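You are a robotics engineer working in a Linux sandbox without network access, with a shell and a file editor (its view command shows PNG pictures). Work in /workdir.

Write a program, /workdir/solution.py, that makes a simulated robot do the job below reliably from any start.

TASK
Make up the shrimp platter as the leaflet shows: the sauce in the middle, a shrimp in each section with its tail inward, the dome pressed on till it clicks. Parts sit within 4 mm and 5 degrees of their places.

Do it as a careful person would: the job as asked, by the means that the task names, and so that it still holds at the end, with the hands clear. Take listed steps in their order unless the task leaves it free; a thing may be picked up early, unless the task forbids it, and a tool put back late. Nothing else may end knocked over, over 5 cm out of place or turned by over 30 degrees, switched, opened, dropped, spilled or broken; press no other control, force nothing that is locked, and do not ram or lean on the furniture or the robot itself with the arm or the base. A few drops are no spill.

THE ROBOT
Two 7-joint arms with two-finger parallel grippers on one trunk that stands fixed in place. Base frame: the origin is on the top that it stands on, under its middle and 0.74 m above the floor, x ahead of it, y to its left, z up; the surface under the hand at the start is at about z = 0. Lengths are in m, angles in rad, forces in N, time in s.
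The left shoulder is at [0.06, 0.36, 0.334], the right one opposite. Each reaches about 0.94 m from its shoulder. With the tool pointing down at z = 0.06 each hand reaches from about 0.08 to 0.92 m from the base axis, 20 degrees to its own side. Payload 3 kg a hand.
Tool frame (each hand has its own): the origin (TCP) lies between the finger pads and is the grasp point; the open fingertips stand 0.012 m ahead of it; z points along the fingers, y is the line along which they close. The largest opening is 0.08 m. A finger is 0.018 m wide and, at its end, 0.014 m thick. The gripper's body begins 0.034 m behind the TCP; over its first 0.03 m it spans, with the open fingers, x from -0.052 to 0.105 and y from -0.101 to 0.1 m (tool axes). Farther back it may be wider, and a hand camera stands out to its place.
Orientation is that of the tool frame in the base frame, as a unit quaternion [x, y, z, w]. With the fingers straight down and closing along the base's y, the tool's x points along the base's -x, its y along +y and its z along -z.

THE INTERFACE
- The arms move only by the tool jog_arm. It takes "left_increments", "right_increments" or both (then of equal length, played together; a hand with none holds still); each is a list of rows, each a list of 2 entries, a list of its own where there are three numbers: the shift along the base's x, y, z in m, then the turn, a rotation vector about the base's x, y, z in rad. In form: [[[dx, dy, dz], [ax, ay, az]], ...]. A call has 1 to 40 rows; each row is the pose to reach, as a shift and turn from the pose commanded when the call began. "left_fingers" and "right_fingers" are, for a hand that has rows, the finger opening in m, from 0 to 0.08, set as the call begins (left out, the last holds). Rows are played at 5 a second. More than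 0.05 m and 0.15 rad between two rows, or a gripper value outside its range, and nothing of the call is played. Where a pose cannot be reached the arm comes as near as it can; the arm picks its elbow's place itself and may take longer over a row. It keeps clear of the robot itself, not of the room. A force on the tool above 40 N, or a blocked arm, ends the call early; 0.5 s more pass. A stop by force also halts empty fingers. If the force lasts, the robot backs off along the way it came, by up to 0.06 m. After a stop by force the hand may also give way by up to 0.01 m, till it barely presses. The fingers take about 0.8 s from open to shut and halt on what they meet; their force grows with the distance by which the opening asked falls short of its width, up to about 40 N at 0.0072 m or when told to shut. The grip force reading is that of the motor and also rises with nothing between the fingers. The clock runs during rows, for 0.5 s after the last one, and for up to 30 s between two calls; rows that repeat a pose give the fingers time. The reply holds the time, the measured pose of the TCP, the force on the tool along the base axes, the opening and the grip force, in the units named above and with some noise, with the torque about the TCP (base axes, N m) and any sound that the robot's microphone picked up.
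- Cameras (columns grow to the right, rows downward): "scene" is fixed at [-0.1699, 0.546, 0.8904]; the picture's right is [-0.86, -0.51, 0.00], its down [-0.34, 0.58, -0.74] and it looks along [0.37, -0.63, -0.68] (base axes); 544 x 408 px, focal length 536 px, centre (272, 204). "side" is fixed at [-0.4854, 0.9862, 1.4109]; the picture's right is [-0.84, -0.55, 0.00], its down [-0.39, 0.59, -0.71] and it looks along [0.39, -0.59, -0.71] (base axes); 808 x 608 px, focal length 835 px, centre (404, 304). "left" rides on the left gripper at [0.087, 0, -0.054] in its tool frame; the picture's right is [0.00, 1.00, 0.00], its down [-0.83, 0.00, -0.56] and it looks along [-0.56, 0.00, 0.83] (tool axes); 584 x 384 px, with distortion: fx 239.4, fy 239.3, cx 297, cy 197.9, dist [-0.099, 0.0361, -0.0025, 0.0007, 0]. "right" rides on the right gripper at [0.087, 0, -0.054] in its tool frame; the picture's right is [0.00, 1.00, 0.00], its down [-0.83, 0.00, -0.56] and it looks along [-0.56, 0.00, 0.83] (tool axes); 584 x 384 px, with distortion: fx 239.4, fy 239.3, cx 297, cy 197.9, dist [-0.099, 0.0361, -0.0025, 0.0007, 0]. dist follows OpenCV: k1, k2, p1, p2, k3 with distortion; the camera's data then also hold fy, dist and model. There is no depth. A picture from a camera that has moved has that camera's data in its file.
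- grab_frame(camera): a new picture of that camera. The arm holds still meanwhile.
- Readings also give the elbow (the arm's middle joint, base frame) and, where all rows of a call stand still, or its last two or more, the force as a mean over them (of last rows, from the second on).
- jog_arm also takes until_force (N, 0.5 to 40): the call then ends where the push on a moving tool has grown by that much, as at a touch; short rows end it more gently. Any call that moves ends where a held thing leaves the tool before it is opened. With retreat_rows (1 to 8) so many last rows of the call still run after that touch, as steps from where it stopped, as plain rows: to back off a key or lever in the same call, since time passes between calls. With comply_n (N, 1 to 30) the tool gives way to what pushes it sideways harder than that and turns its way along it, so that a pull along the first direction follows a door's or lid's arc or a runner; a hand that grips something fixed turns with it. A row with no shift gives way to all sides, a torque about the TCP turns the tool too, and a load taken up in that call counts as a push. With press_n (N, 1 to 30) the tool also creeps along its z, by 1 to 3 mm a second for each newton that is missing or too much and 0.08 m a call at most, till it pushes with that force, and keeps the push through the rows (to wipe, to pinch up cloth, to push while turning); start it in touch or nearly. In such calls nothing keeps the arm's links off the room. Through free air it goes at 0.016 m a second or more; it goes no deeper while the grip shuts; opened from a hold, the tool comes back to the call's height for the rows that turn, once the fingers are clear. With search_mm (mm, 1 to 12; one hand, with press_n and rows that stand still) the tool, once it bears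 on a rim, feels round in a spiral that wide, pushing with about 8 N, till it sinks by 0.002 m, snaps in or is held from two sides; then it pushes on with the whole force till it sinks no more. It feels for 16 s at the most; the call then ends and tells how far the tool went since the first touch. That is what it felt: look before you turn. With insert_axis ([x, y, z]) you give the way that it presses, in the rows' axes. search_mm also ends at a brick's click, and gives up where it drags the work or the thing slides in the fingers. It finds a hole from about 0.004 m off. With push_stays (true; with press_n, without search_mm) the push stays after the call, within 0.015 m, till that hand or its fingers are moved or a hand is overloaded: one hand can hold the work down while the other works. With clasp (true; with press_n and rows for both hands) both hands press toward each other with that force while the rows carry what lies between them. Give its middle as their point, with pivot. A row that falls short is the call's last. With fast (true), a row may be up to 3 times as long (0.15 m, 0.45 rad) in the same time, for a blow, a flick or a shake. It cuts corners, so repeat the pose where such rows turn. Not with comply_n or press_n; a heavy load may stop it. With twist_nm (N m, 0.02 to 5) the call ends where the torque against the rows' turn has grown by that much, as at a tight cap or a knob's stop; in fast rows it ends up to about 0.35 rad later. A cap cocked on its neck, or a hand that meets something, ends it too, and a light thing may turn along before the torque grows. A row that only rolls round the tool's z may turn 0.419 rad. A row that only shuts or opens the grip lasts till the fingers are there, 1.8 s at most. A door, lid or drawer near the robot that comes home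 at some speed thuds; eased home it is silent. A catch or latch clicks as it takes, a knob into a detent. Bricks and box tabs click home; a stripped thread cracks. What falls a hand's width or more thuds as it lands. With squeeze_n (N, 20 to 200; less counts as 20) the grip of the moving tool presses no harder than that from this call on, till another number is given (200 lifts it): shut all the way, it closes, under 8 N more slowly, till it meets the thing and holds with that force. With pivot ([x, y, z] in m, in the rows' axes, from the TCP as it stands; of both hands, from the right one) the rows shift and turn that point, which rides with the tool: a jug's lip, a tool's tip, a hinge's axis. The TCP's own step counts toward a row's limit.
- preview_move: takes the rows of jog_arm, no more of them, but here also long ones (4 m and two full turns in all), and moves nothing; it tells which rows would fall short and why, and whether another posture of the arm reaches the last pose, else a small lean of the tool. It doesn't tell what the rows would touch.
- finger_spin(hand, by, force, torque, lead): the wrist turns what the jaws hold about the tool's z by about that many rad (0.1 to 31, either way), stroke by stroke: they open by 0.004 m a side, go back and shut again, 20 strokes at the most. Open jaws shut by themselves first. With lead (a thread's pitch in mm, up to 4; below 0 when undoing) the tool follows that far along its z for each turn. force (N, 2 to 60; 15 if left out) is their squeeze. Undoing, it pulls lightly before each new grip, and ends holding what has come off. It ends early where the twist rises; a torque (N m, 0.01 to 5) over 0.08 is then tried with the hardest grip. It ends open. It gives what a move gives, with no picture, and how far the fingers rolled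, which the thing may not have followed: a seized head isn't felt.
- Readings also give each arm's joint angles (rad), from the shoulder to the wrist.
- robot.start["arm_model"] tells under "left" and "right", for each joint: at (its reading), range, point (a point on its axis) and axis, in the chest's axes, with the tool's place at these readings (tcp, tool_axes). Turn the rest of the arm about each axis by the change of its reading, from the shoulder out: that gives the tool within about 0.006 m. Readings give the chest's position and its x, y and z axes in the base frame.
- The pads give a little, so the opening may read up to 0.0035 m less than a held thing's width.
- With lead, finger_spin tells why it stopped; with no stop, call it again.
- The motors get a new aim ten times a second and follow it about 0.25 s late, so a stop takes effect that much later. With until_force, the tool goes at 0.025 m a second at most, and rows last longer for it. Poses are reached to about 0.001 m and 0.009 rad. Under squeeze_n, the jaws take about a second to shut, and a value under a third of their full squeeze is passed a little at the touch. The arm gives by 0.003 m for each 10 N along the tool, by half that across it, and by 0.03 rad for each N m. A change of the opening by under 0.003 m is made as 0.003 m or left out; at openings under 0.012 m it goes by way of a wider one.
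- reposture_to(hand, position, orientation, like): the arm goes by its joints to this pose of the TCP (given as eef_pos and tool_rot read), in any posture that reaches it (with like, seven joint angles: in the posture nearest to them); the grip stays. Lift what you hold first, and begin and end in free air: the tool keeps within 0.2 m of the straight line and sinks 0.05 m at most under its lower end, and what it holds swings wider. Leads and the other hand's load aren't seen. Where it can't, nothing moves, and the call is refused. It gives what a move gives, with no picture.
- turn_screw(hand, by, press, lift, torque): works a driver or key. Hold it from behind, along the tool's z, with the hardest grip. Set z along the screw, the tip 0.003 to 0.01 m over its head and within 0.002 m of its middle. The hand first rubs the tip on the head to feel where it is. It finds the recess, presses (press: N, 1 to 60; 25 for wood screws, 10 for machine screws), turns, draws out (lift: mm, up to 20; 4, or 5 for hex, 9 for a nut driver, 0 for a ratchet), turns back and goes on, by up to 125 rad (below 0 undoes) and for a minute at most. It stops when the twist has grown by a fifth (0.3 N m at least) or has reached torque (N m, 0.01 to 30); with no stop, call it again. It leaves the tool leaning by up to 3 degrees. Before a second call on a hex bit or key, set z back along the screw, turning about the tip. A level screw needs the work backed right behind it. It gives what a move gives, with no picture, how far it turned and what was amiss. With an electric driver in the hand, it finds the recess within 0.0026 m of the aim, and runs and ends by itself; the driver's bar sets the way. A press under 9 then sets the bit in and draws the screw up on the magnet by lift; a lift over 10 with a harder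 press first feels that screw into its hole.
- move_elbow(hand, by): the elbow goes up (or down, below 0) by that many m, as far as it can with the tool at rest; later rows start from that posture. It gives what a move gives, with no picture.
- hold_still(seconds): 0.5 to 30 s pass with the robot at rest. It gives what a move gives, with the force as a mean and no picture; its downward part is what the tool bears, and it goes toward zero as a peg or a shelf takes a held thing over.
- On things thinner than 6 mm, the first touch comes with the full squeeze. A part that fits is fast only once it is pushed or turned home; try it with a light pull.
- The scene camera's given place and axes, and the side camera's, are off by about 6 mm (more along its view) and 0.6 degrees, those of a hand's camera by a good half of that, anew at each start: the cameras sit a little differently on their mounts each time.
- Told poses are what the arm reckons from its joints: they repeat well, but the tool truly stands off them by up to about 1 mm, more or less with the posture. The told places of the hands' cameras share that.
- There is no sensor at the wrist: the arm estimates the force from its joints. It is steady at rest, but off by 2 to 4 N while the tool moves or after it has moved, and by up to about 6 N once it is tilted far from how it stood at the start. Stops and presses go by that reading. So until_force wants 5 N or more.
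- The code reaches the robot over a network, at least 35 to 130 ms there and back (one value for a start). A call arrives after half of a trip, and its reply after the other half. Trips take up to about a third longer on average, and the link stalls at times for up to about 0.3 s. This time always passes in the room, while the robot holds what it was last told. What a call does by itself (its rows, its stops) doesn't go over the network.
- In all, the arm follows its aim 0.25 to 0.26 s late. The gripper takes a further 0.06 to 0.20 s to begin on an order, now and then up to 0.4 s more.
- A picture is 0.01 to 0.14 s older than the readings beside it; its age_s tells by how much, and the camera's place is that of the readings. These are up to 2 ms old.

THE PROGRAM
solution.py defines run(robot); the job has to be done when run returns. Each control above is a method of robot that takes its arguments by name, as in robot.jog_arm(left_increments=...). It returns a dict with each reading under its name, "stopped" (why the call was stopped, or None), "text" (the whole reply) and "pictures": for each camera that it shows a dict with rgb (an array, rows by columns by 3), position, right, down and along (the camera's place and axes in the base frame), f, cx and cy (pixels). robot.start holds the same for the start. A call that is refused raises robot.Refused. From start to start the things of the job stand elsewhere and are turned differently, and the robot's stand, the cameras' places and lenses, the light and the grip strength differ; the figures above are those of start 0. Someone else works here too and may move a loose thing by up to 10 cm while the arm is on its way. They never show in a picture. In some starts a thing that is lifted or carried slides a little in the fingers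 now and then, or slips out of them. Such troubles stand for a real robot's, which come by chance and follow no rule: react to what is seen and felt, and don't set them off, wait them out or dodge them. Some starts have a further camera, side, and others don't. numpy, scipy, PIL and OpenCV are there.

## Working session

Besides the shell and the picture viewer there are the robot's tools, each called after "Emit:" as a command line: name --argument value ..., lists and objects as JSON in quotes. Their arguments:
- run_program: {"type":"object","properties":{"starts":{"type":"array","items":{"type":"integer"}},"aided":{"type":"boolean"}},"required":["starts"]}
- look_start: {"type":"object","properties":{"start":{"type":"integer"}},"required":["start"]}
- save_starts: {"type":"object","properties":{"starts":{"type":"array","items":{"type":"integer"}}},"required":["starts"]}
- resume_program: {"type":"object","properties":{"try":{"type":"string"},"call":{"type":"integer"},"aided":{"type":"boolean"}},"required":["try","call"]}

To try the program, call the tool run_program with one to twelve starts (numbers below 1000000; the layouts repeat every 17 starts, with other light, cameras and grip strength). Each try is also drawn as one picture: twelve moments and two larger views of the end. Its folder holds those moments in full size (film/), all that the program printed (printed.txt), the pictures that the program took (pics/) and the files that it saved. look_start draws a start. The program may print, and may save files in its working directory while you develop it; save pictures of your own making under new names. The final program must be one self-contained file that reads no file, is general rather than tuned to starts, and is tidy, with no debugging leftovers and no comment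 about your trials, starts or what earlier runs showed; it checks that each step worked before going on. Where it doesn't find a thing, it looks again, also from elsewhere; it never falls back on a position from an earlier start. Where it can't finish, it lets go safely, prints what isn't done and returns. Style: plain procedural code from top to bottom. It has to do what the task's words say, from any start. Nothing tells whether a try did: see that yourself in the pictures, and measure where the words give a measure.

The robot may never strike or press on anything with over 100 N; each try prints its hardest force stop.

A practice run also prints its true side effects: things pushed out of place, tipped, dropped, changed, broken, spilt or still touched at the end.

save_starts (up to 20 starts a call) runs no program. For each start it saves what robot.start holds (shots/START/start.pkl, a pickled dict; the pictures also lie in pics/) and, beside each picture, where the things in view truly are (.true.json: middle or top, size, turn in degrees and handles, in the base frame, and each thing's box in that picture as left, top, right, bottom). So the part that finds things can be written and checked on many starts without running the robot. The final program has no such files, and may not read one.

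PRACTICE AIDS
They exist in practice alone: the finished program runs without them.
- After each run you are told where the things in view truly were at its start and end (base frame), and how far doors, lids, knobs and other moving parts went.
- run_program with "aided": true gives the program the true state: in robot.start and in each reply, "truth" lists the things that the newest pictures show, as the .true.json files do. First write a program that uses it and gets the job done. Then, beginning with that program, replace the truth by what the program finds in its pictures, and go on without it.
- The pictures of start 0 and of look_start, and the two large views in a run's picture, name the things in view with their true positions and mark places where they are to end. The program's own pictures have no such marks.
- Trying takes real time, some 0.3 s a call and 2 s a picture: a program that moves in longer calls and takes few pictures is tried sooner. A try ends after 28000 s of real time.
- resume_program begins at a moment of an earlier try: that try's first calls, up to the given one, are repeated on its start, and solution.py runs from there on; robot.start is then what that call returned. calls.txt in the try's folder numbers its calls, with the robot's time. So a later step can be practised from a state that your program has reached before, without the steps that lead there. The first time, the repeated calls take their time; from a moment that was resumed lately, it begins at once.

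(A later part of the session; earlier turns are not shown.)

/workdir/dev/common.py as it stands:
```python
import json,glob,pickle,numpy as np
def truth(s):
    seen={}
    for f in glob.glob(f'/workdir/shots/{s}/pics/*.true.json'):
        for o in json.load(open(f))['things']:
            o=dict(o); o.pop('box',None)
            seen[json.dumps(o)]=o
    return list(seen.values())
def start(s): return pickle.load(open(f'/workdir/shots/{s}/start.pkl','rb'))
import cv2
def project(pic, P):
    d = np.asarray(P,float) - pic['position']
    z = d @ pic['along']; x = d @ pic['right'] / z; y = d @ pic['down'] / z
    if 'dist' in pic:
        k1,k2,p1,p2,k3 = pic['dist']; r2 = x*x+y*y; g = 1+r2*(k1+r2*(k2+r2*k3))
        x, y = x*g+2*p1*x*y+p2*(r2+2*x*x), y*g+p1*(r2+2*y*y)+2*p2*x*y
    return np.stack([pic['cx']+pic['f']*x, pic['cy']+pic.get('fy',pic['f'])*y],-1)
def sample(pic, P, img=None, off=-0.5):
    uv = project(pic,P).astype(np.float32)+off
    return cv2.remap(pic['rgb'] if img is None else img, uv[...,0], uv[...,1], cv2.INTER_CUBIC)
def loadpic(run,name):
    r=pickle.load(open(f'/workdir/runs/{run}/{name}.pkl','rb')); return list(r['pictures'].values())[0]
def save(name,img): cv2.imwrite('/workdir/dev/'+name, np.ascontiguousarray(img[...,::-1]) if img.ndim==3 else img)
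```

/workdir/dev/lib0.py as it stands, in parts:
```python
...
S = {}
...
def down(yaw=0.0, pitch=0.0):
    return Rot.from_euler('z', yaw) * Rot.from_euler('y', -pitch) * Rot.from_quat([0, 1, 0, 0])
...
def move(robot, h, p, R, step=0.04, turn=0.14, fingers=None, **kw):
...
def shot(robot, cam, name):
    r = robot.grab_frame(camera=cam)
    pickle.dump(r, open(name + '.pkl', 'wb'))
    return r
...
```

View /workdir/dev/m1.png

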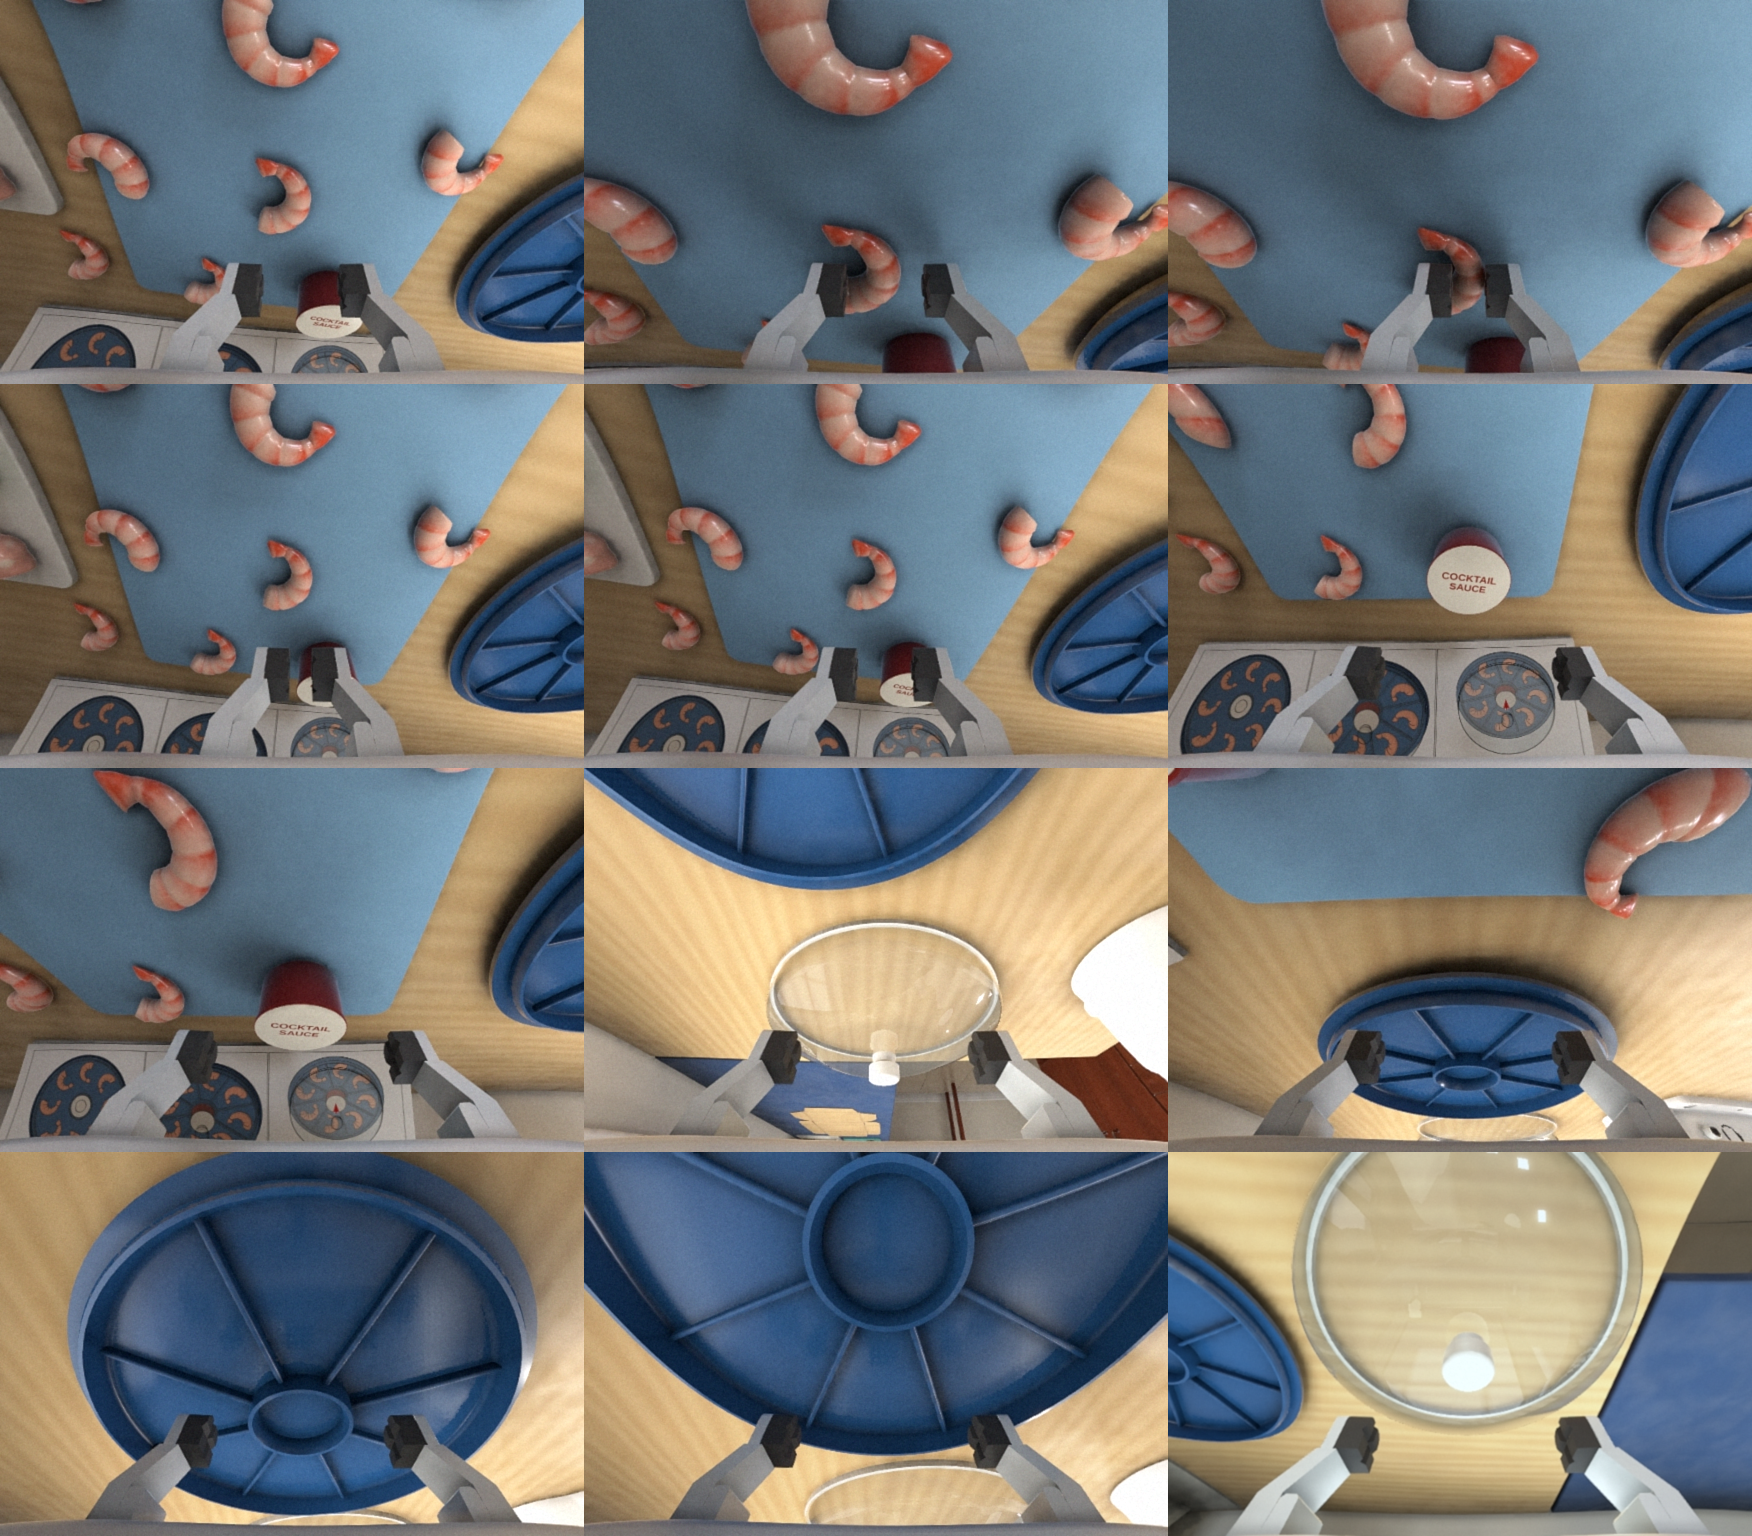

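```bash
cd /workdir/dev; cat >> common.py <<'E'
from scipy.spatial.transform import Rotation as Rot
from scipy.optimize import least_squares
from scipy import ndimage as ndi
def corrected(pic, cal):
    A=np.array([pic['right'],pic['down'],pic['along']]).T
    U,_,V=np.linalg.svd(A); A=U@V
    q=dict(pic); q['position']=pic['position']+A@cal[:3]
    B=A@Rot.from_rotvec(cal[3:]).as_matrix(); q['right'],q['down'],q['along']=B.T
    return q
def normed(pic, uv):
    K=np.array([[pic['f'],0,pic['cx']-.5],[0,pic.get('fy',pic['f']),pic['cy']-.5],[0,0,1]])
    n=cv2.undistortPointsIter(np.asarray(uv,float).reshape(-1,1,2),K,np.array(pic.get('dist',np.zeros(5)),float),None,None,(3,30,1e-9)).reshape(-1,2)
    return np.c_[n,np.ones(len(n))]
def rays(pic,n):
    d=n@np.array([pic['right'],pic['down'],pic['along']]); return d/np.linalg.norm(d,axis=1,keepdims=True)
def subpix(rgb, mask, pts, reach=3):
    g=cv2.GaussianBlur(mask.astype(np.float32),(0,0),2.0)
    gy,gx=np.gradient(g); n=np.c_[gx[pts[:,1],pts[:,0]],gy[pts[:,1],pts[:,0]]]; n/=np.linalg.norm(n,axis=1,keepdims=True)+1e-9
    t=np.arange(-reach-1,reach+1.01,0.25)
    xy=(pts[:,None,:]+t[None,:,None]*n[:,None,:]).astype(np.float32)
    im=cv2.GaussianBlur(rgb.astype(np.float32),(0,0),0.7)
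    pr=cv2.remap(im,xy[...,0],xy[...,1],cv2.INTER_CUBIC)
    gr=np.linalg.norm(pr[:,4:]-pr[:,:-4],axis=2)*np.exp(-0.5*(t[2:-2]/reach)**2)
    k=gr.argmax(1)
    return pts+t[2:-2][k][:,None]*n
E
cat > plat.py <<'E'
from common import *
names=[f'pa{k}' for k in range(5)]+[f'pb{k}' for k in range(5)]+['pc1','pc2','dc0','pc0']
pics=[loadpic('005_start5',n) for n in names]
E=[];vis=[]
for p in pics:
    im=cv2.GaussianBlur(p['rgb'].astype(np.float32),(0,0),0.8)+4
    b=(im[...,2]-im[...,0])/(im[...,2]+im[...,0])
    m=b>0.0
    lab,n=ndi.label(m); uv=project(p,np.array([[0.365,0.148+0.1,0.004]]))[0].astype(int)
    l=lab[np.clip(uv[1],0,383),uv[0]]
    m=ndi.binary_fill_holes(lab==l)
    c=max(cv2.findContours(m.astype(np.uint8),cv2.RETR_EXTERNAL,cv2.CHAIN_APPROX_NONE)[0],key=len)[:,0]
    c=c[(c[:,1]>5)&(c[:,1]<258)&(c[:,0]>5)&(c[:,0]<578)|((c[:,1]>=258)&(c[:,1]<360)&(abs(c[:,0]-297)<70))][::3]
    e=subpix(p['rgb'],m,c); E.append(normed(p,e))
    v=p['rgb'].copy()
    for x,y in e: v[int(round(y)),int(round(x))]=(255,0,0)
    vis.append(v)
def res(x):
    out=[]
    for p,n in zip(pics,E):
        q=corrected(p,x[:6]); d=rays(q,n); o=q['position']
        rr=[]
        for r,z in ((x[8],0),(x[9],x[10]),(x[11],x[12])):
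            t=(z-o[2])/d[:,2]; P=o+t[:,None]*d; v=P[:,:2]-x[6:8]; rho=np.linalg.norm(v,axis=1)
            u=v/rho[:,None]; s=np.abs(d[:,2])/np.hypot(d[:,2],(d[:,:2]*u).sum(1))
            rr.append((rho-r)*s/t*240)
        out.append(np.min(rr,0))
    return out
x0=np.r_[np.zeros(6),0.365,0.148,0.134,0.134,0.008,0.124,0.024]
r=least_squares(lambda x:np.concatenate(res(x)),x0,loss='cauchy',f_scale=0.7,x_scale=1e-3)
print(np.round(r.x*1000,2)); print([np.round(np.median(abs(a)),2) for a in res(r.x)],[np.round(np.median(a),2) for a in res(r.x)])
np.save('cal5r.npy',r.x[:8])
save('m1.png',np.vstack([np.hstack(vis[i:i+3]) for i in (0,5)]))
# radial profile by multi-view consistency
cal=r.x[:6]; c=r.x[6:8]
rs=np.arange(0.015,0.145,0.0001); 
rows=[]
for nm,angs in (('pc1',[-93,87]),('pc2',[-93,87,177]),('pb0',[177,87]),('pa0',[177,87,-3])):
    q=corrected(pics[names.index(nm)],cal)
    for a in np.radians(angs):
        u=np.array([np.cos(a),np.sin(a),0])
        zs=np.arange(0.03,-0.005,-0.0001)
        P=np.r_[c,0]+rs[None,:,None]*u+zs[:,None,None]*np.array([0,0,1])
        rows.append(sample(q,P).astype(float))
def grid(im):
    im=np.clip(im*1.6,0,255).astype(np.uint8).copy()
    for r_ in np.arange(20,145,10): im[::5,int((r_-15)*10)]=255
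    for z_ in (0,10,20): im[int((30-z_)*10),::5]=255
    return im
save('m2.png',np.vstack([grid(rows[i]) for i in (0,1,3,7)]))
E
python3 plat.py
```

```text
[-1.2400e+00  2.4000e-01 -6.5500e+00 -2.5400e+00 -5.2000e+00 -1.4300e+00
  3.6441e+02  1.4754e+02  1.2034e+02  1.3388e+02  1.3900e+01  1.1975e+02
  2.4400e+01]
[np.float64(0.21), np.float64(0.13), np.float64(0.11), np.float64(0.13), np.float64(0.12), np.float64(0.21), np.float64(0.12), np.float64(0.28), np.float64(0.15), np.float64(0.19), np.float64(0.19), np.float64(0.53), np.float64(0.09), np.float64(0.24)] [np.float64(-0.06), np.float64(-0.06), np.float64(-0.05), np.float64(-0.1), np.float64(-0.1), np.float64(-0.05), np.float64(0.07), np.float64(0.07), np.float64(-0.14), np.float64(0.19), np.float64(0.08), np.float64(-0.04), np.float64(0.03), np.float64(-0.04)]
```

View /workdir/dev/m2.png

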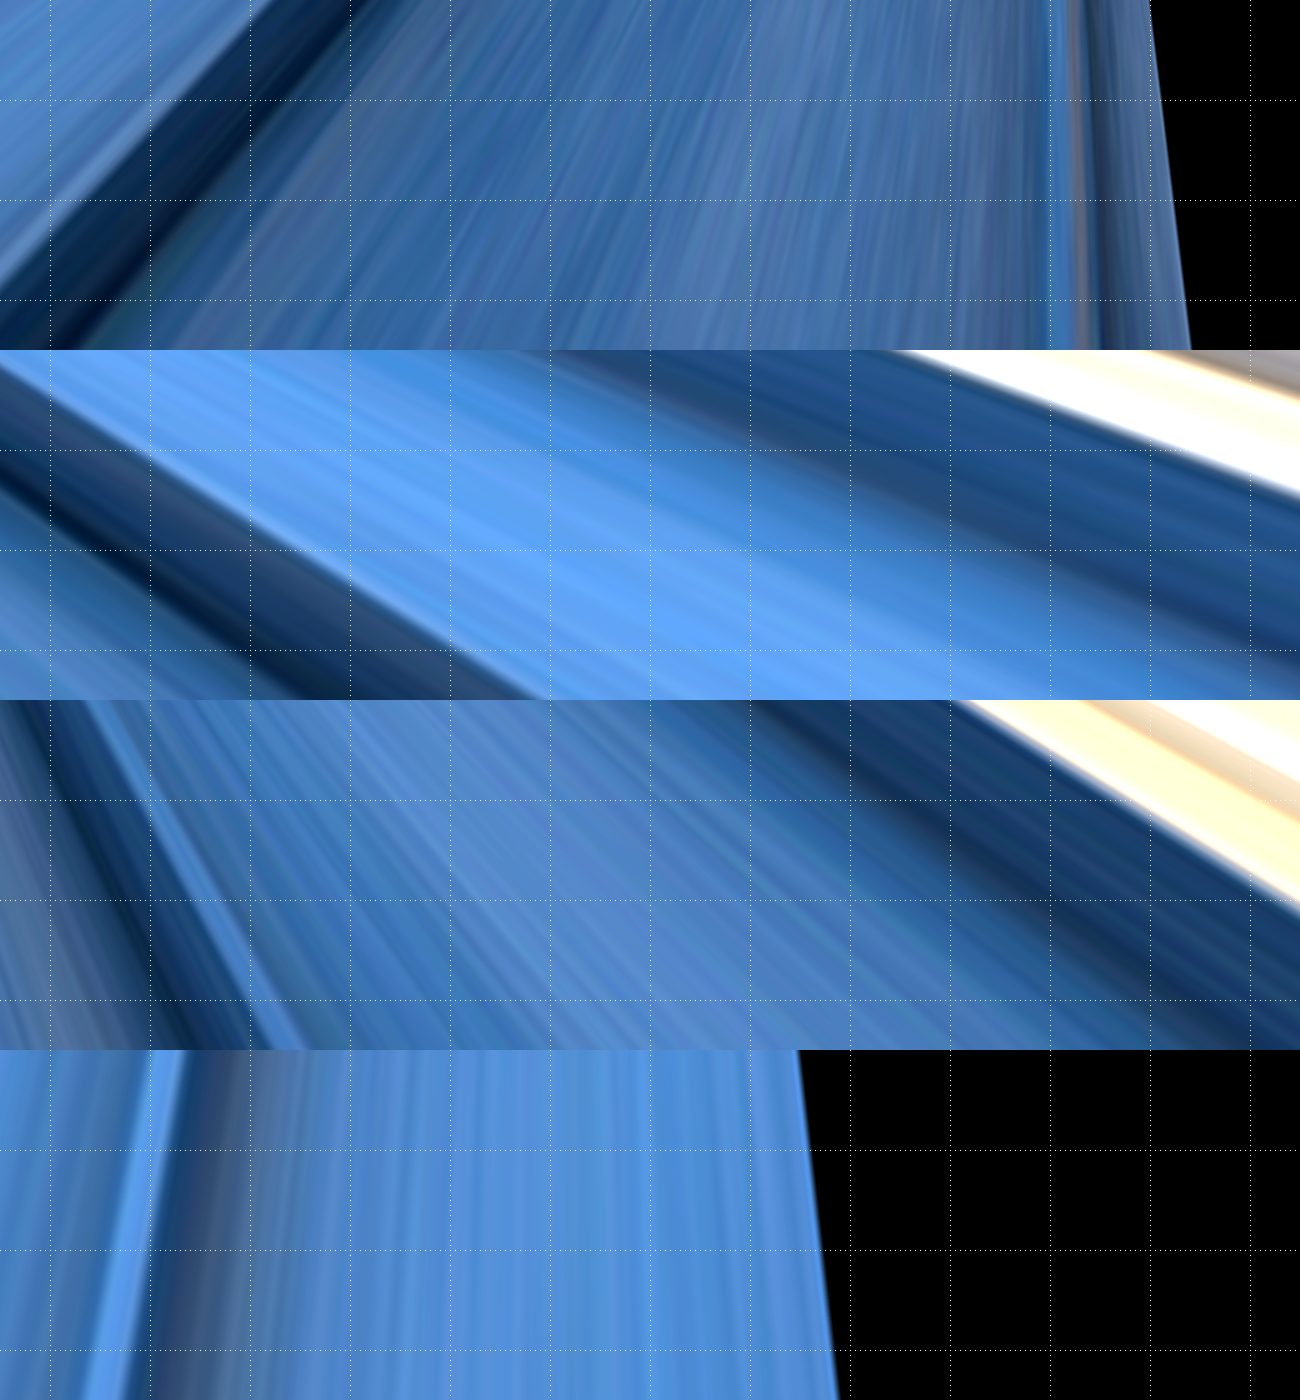

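```bash
cd /workdir/dev; cat > plat2.py <<'E'
from common import *
x=np.load('cal5r.npy'); cal=x[:6]; c=x[6:8]
def strip(nm,ang,r=0.08):
    q=corrected(loadpic('005_start5',nm),cal)
    a=np.radians(ang); u=np.array([np.cos(a),np.sin(a),0]); v=np.array([-u[1],u[0],0])
    ts=np.arange(-0.02,0.02,0.0001); zs=np.arange(0.025,0,-0.0001)
    P=np.r_[c,0]+r*u+ts[None,:,None]*v+zs[:,None,None]*np.array([0,0,1])
    im=np.clip(sample(q,P).astype(float)*1.6,0,255).astype(np.uint8)
    im[::4,200]=255
    for z in (5,10,15,20): im[(25-z)*10,::4]=255
    return im
rows=[]
for ang in (-93+22.5+45, -93+22.5+90+90, -93+22.5+45*5):
    rows.append(np.hstack([strip(n,ang) for n in ('pc1','pc2','pb0','pb3')]))
save('m2.png',np.vstack(rows))
ims=[]
for n in ['sc0','sc1','sc2','sc3','sa0','sa2','sa4','sa6']:
    q=corrected(loadpic('005_start5',n),cal)
    a=np.arange(-0.04,0.04,0.0002); R=Rot.from_euler('z',11,degrees=True)
    P=np.array([0.344,-0.156,0.016])+a[None,:,None]*R.apply([1,0,0])-a[:,None,None]*R.apply([0,1,0])
    im=np.clip(sample(q,P).astype(float)*1.5,0,255).astype(np.uint8)
    im[::50,::3]=255; im[::3,::50]=255
    ims.append(im)
save('m1.png',np.vstack([np.hstack(ims[:4]),np.hstack(ims[4:])]))
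f=loadpic('005_start5','dc0')['rgb'][240:384,150:450]; g=loadpic('005_start5','g3')['rgb'][240:384,150:450]
save('m3.png',cv2.resize(np.clip(np.vstack([f,g])*1.0,0,255).astype(np.uint8),None,fx=4,fy=4,interpolation=cv2.INTER_CUBIC))
E
python3 plat2.py
```

```text
(no output)
```

View /workdir/dev/m1.png

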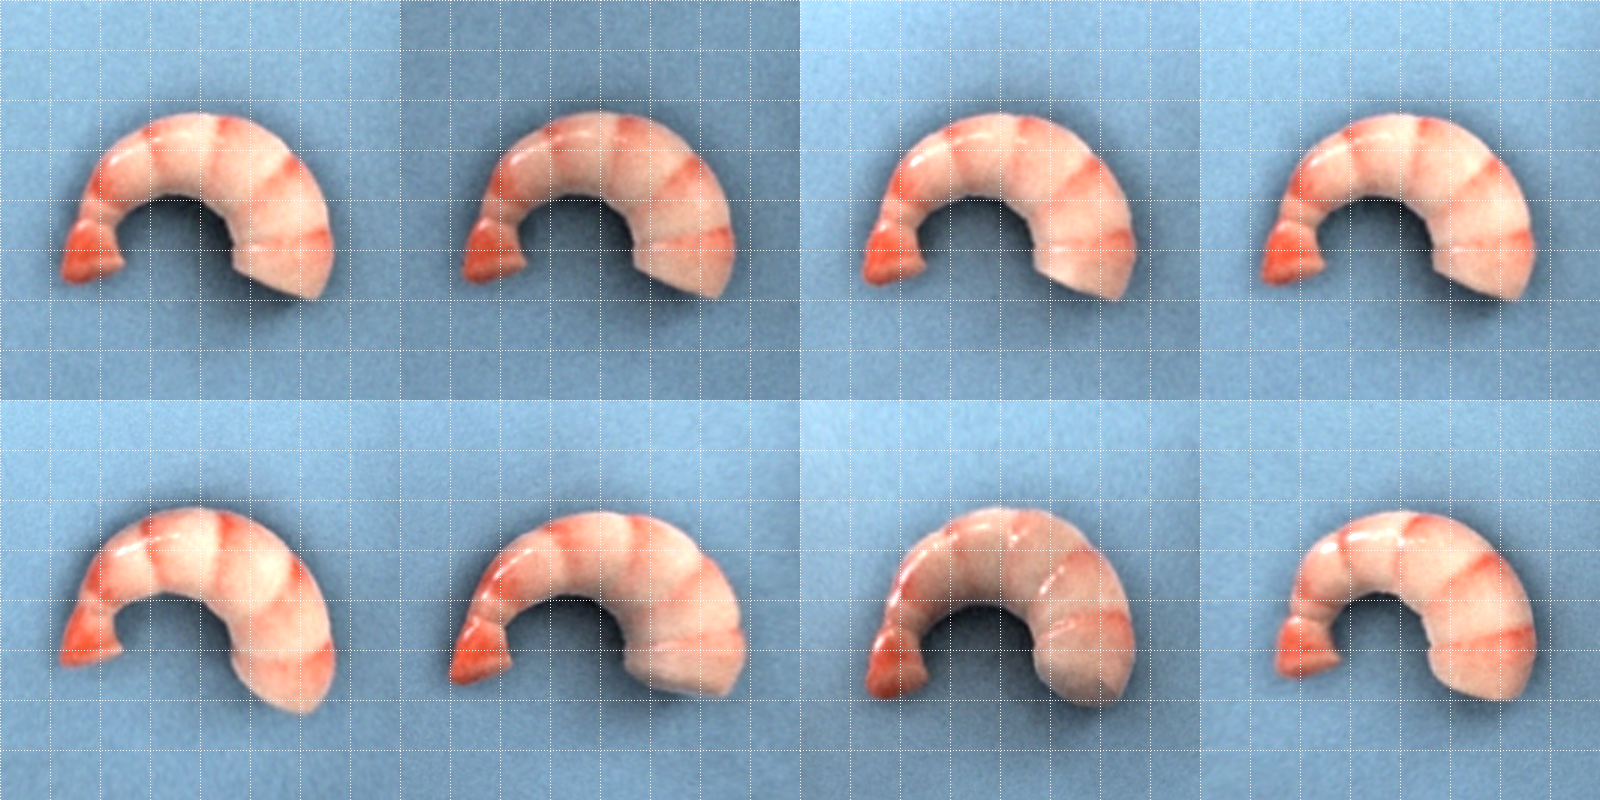

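View /workdir/dev/m2.png

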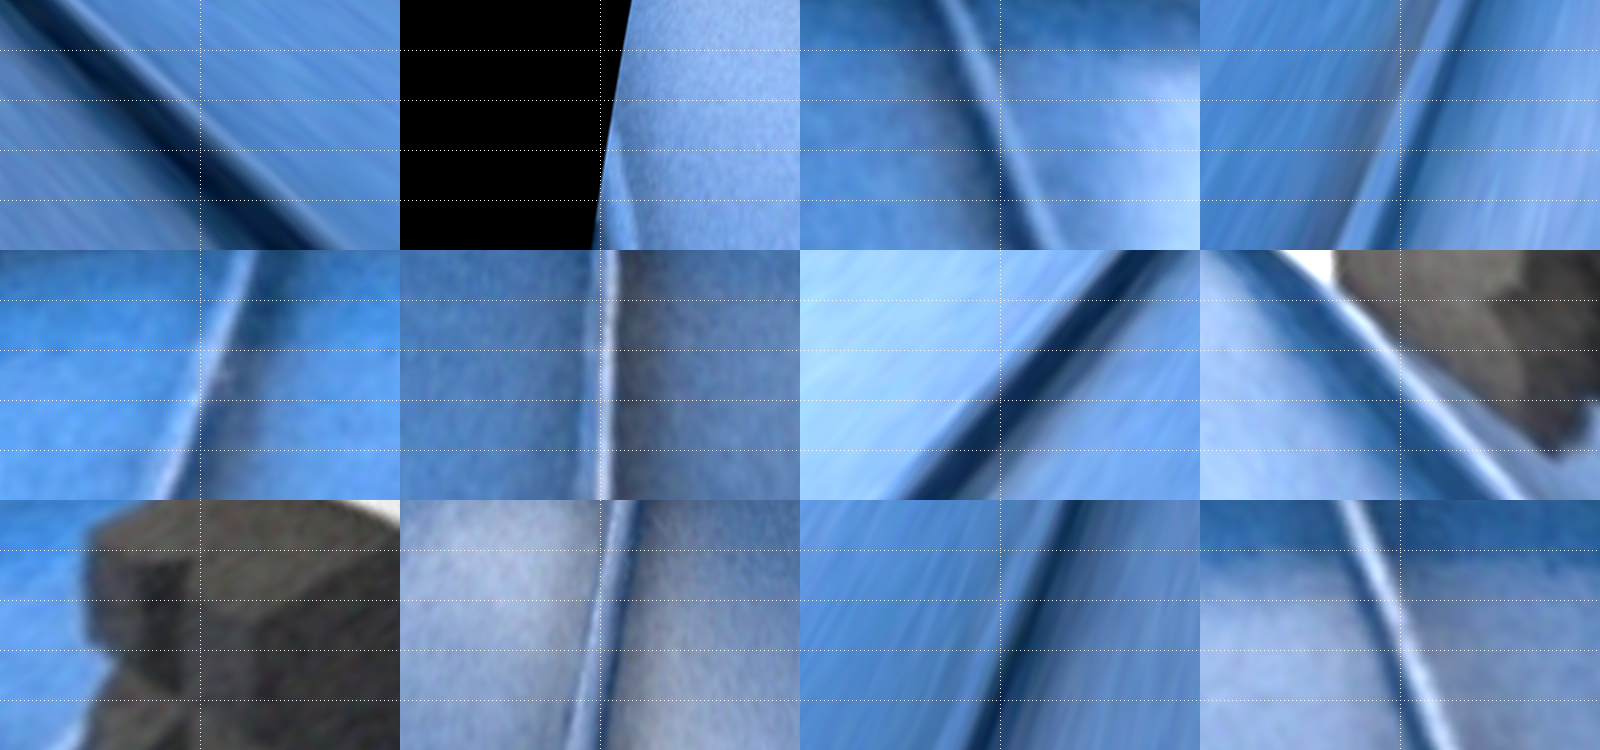

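View /workdir/dev/m3.png

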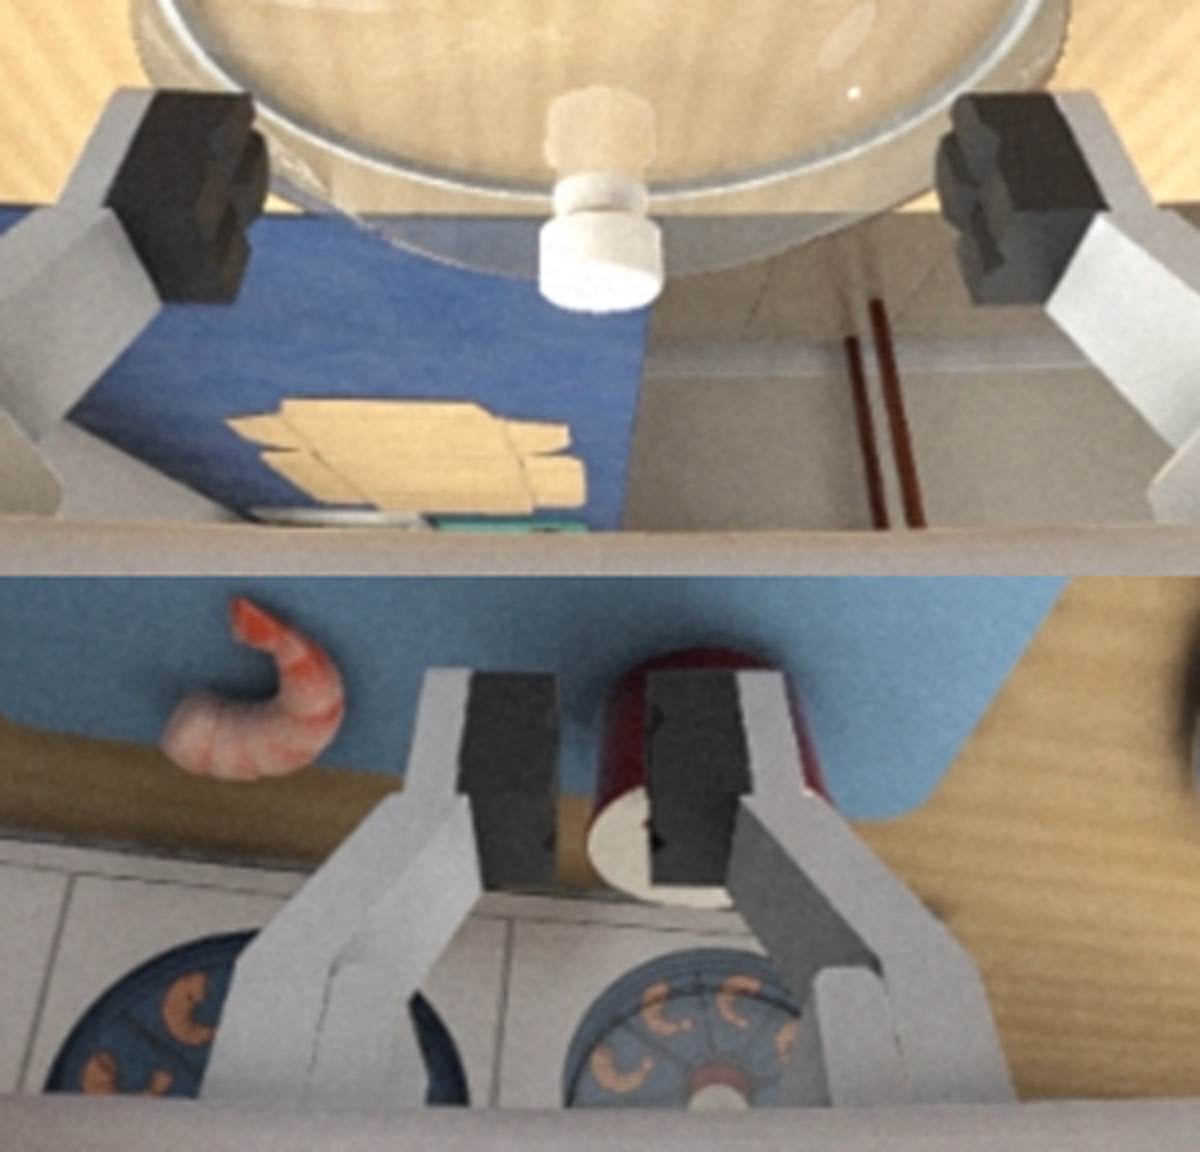

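```bash
cd /workdir; cat dev/lib0.py > solution.py; cat >> solution.py <<'E'
def short(r):
    x = [l for l in r['text'].split('\n') if not any(k in l for k in ('eef_pos','tool_rot','_force','torque','finger_gap','joint angles','elbow','chest','time:','allow a turn','mean force'))]
    if x: print('   ', x)
def run(robot):
    S['last'] = robot.start
    T = robot.start['truth']
    g = lambda n: [o for o in T if n in o['name']]
    P = g('blue shrimp')[0]
    level = {357: 0.019, 375: 0.018, 380: 0.017, 365: 0.016, 341: 0.015, 323: 0.014, 382: 0.012, 255: 0.0}[round(P['centre'][0] * 1000)]
    sh = min((o for o in g('cooked') if o['tilt'] == 0), key=lambda o: np.hypot(o['centre'][0] - 0.33, o['centre'][1] + 0.17))
    s = np.array(sh['centre']); y = np.radians(sh['yaw'])
    yaw = (y + np.pi / 3) % np.pi - np.pi / 3
    move(robot, 'left', [0.45, 0.55, 0.3], down())
    move(robot, 'right', [0.37, -0.2, 0.25], down(yaw / 2))
    R = down(yaw)
    gp = s + Rot.from_euler('z', y).apply([-0.005, 0.007, 0.0075])
    move(robot, 'right', gp + [0, 0, 0.07], R, fingers=0.030); shot(robot, 'right', 'g0')
    move(robot, 'right', gp + [0, 0, 0.017], R)
    r = move(robot, 'right', gp, R, step=0.0015, until_force=5); short(r); shot(robot, 'right', 'g1')
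    r = move(robot, 'right', gp, R, fingers=level); short(r)
    r = robot.hold_still(seconds=0.7); short(r); print('GRIP', level, r['right_finger_gap'], r['right_gripper_force'], r['right_force'])
    r = move(robot, 'right', gp + [0, 0, 0.05], R, step=0.015); short(r); r = shot(robot, 'right', 'g2')
    print(sh, [o for o in r['truth'] if 'cooked' in o['name'] and o['centre'][2] > 0.04])
    a = min(np.radians(P['yaw'] + 45 * np.arange(-8, 8)), key=lambda a: abs((a - y + np.pi) % (2 * np.pi) - np.pi))
    d = (a - y + np.pi) % (2 * np.pi) - np.pi
    t = np.array([*P['centre'][:2], 0.016]) + Rot.from_euler('z', a).apply([0.087, 0, 0])
    tp = t + Rot.from_euler('z', a).apply([-0.005, 0.007, 0.0075 + 0.0025])
    R = down(yaw + d)
    r = move(robot, 'right', tp + [0, 0, 0.05], R, step=0.025); short(r); shot(robot, 'right', 'g3')
    move(robot, 'right', tp + [0, 0, 0.012], R)
    r = move(robot, 'right', tp, R, step=0.0015, until_force=5); short(r); shot(robot, 'right', 'g4')
    r = move(robot, 'right', tp, R, fingers=0.026); short(r)
    r = move(robot, 'right', tp + [0, 0, 0.07], R, step=0.015); short(r); r = shot(robot, 'right', 'g5')
    o = min((o for o in r['truth'] if 'cooked' in o['name']), key=lambda o: np.linalg.norm(o['centre'] - t))
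    print('RESULT', level, np.round(Rot.from_euler('z', -a).apply(o['centre'] - t) * 1000, 1), o['yaw'] - np.degrees(a), o)
E
```

```text
(no output)
```

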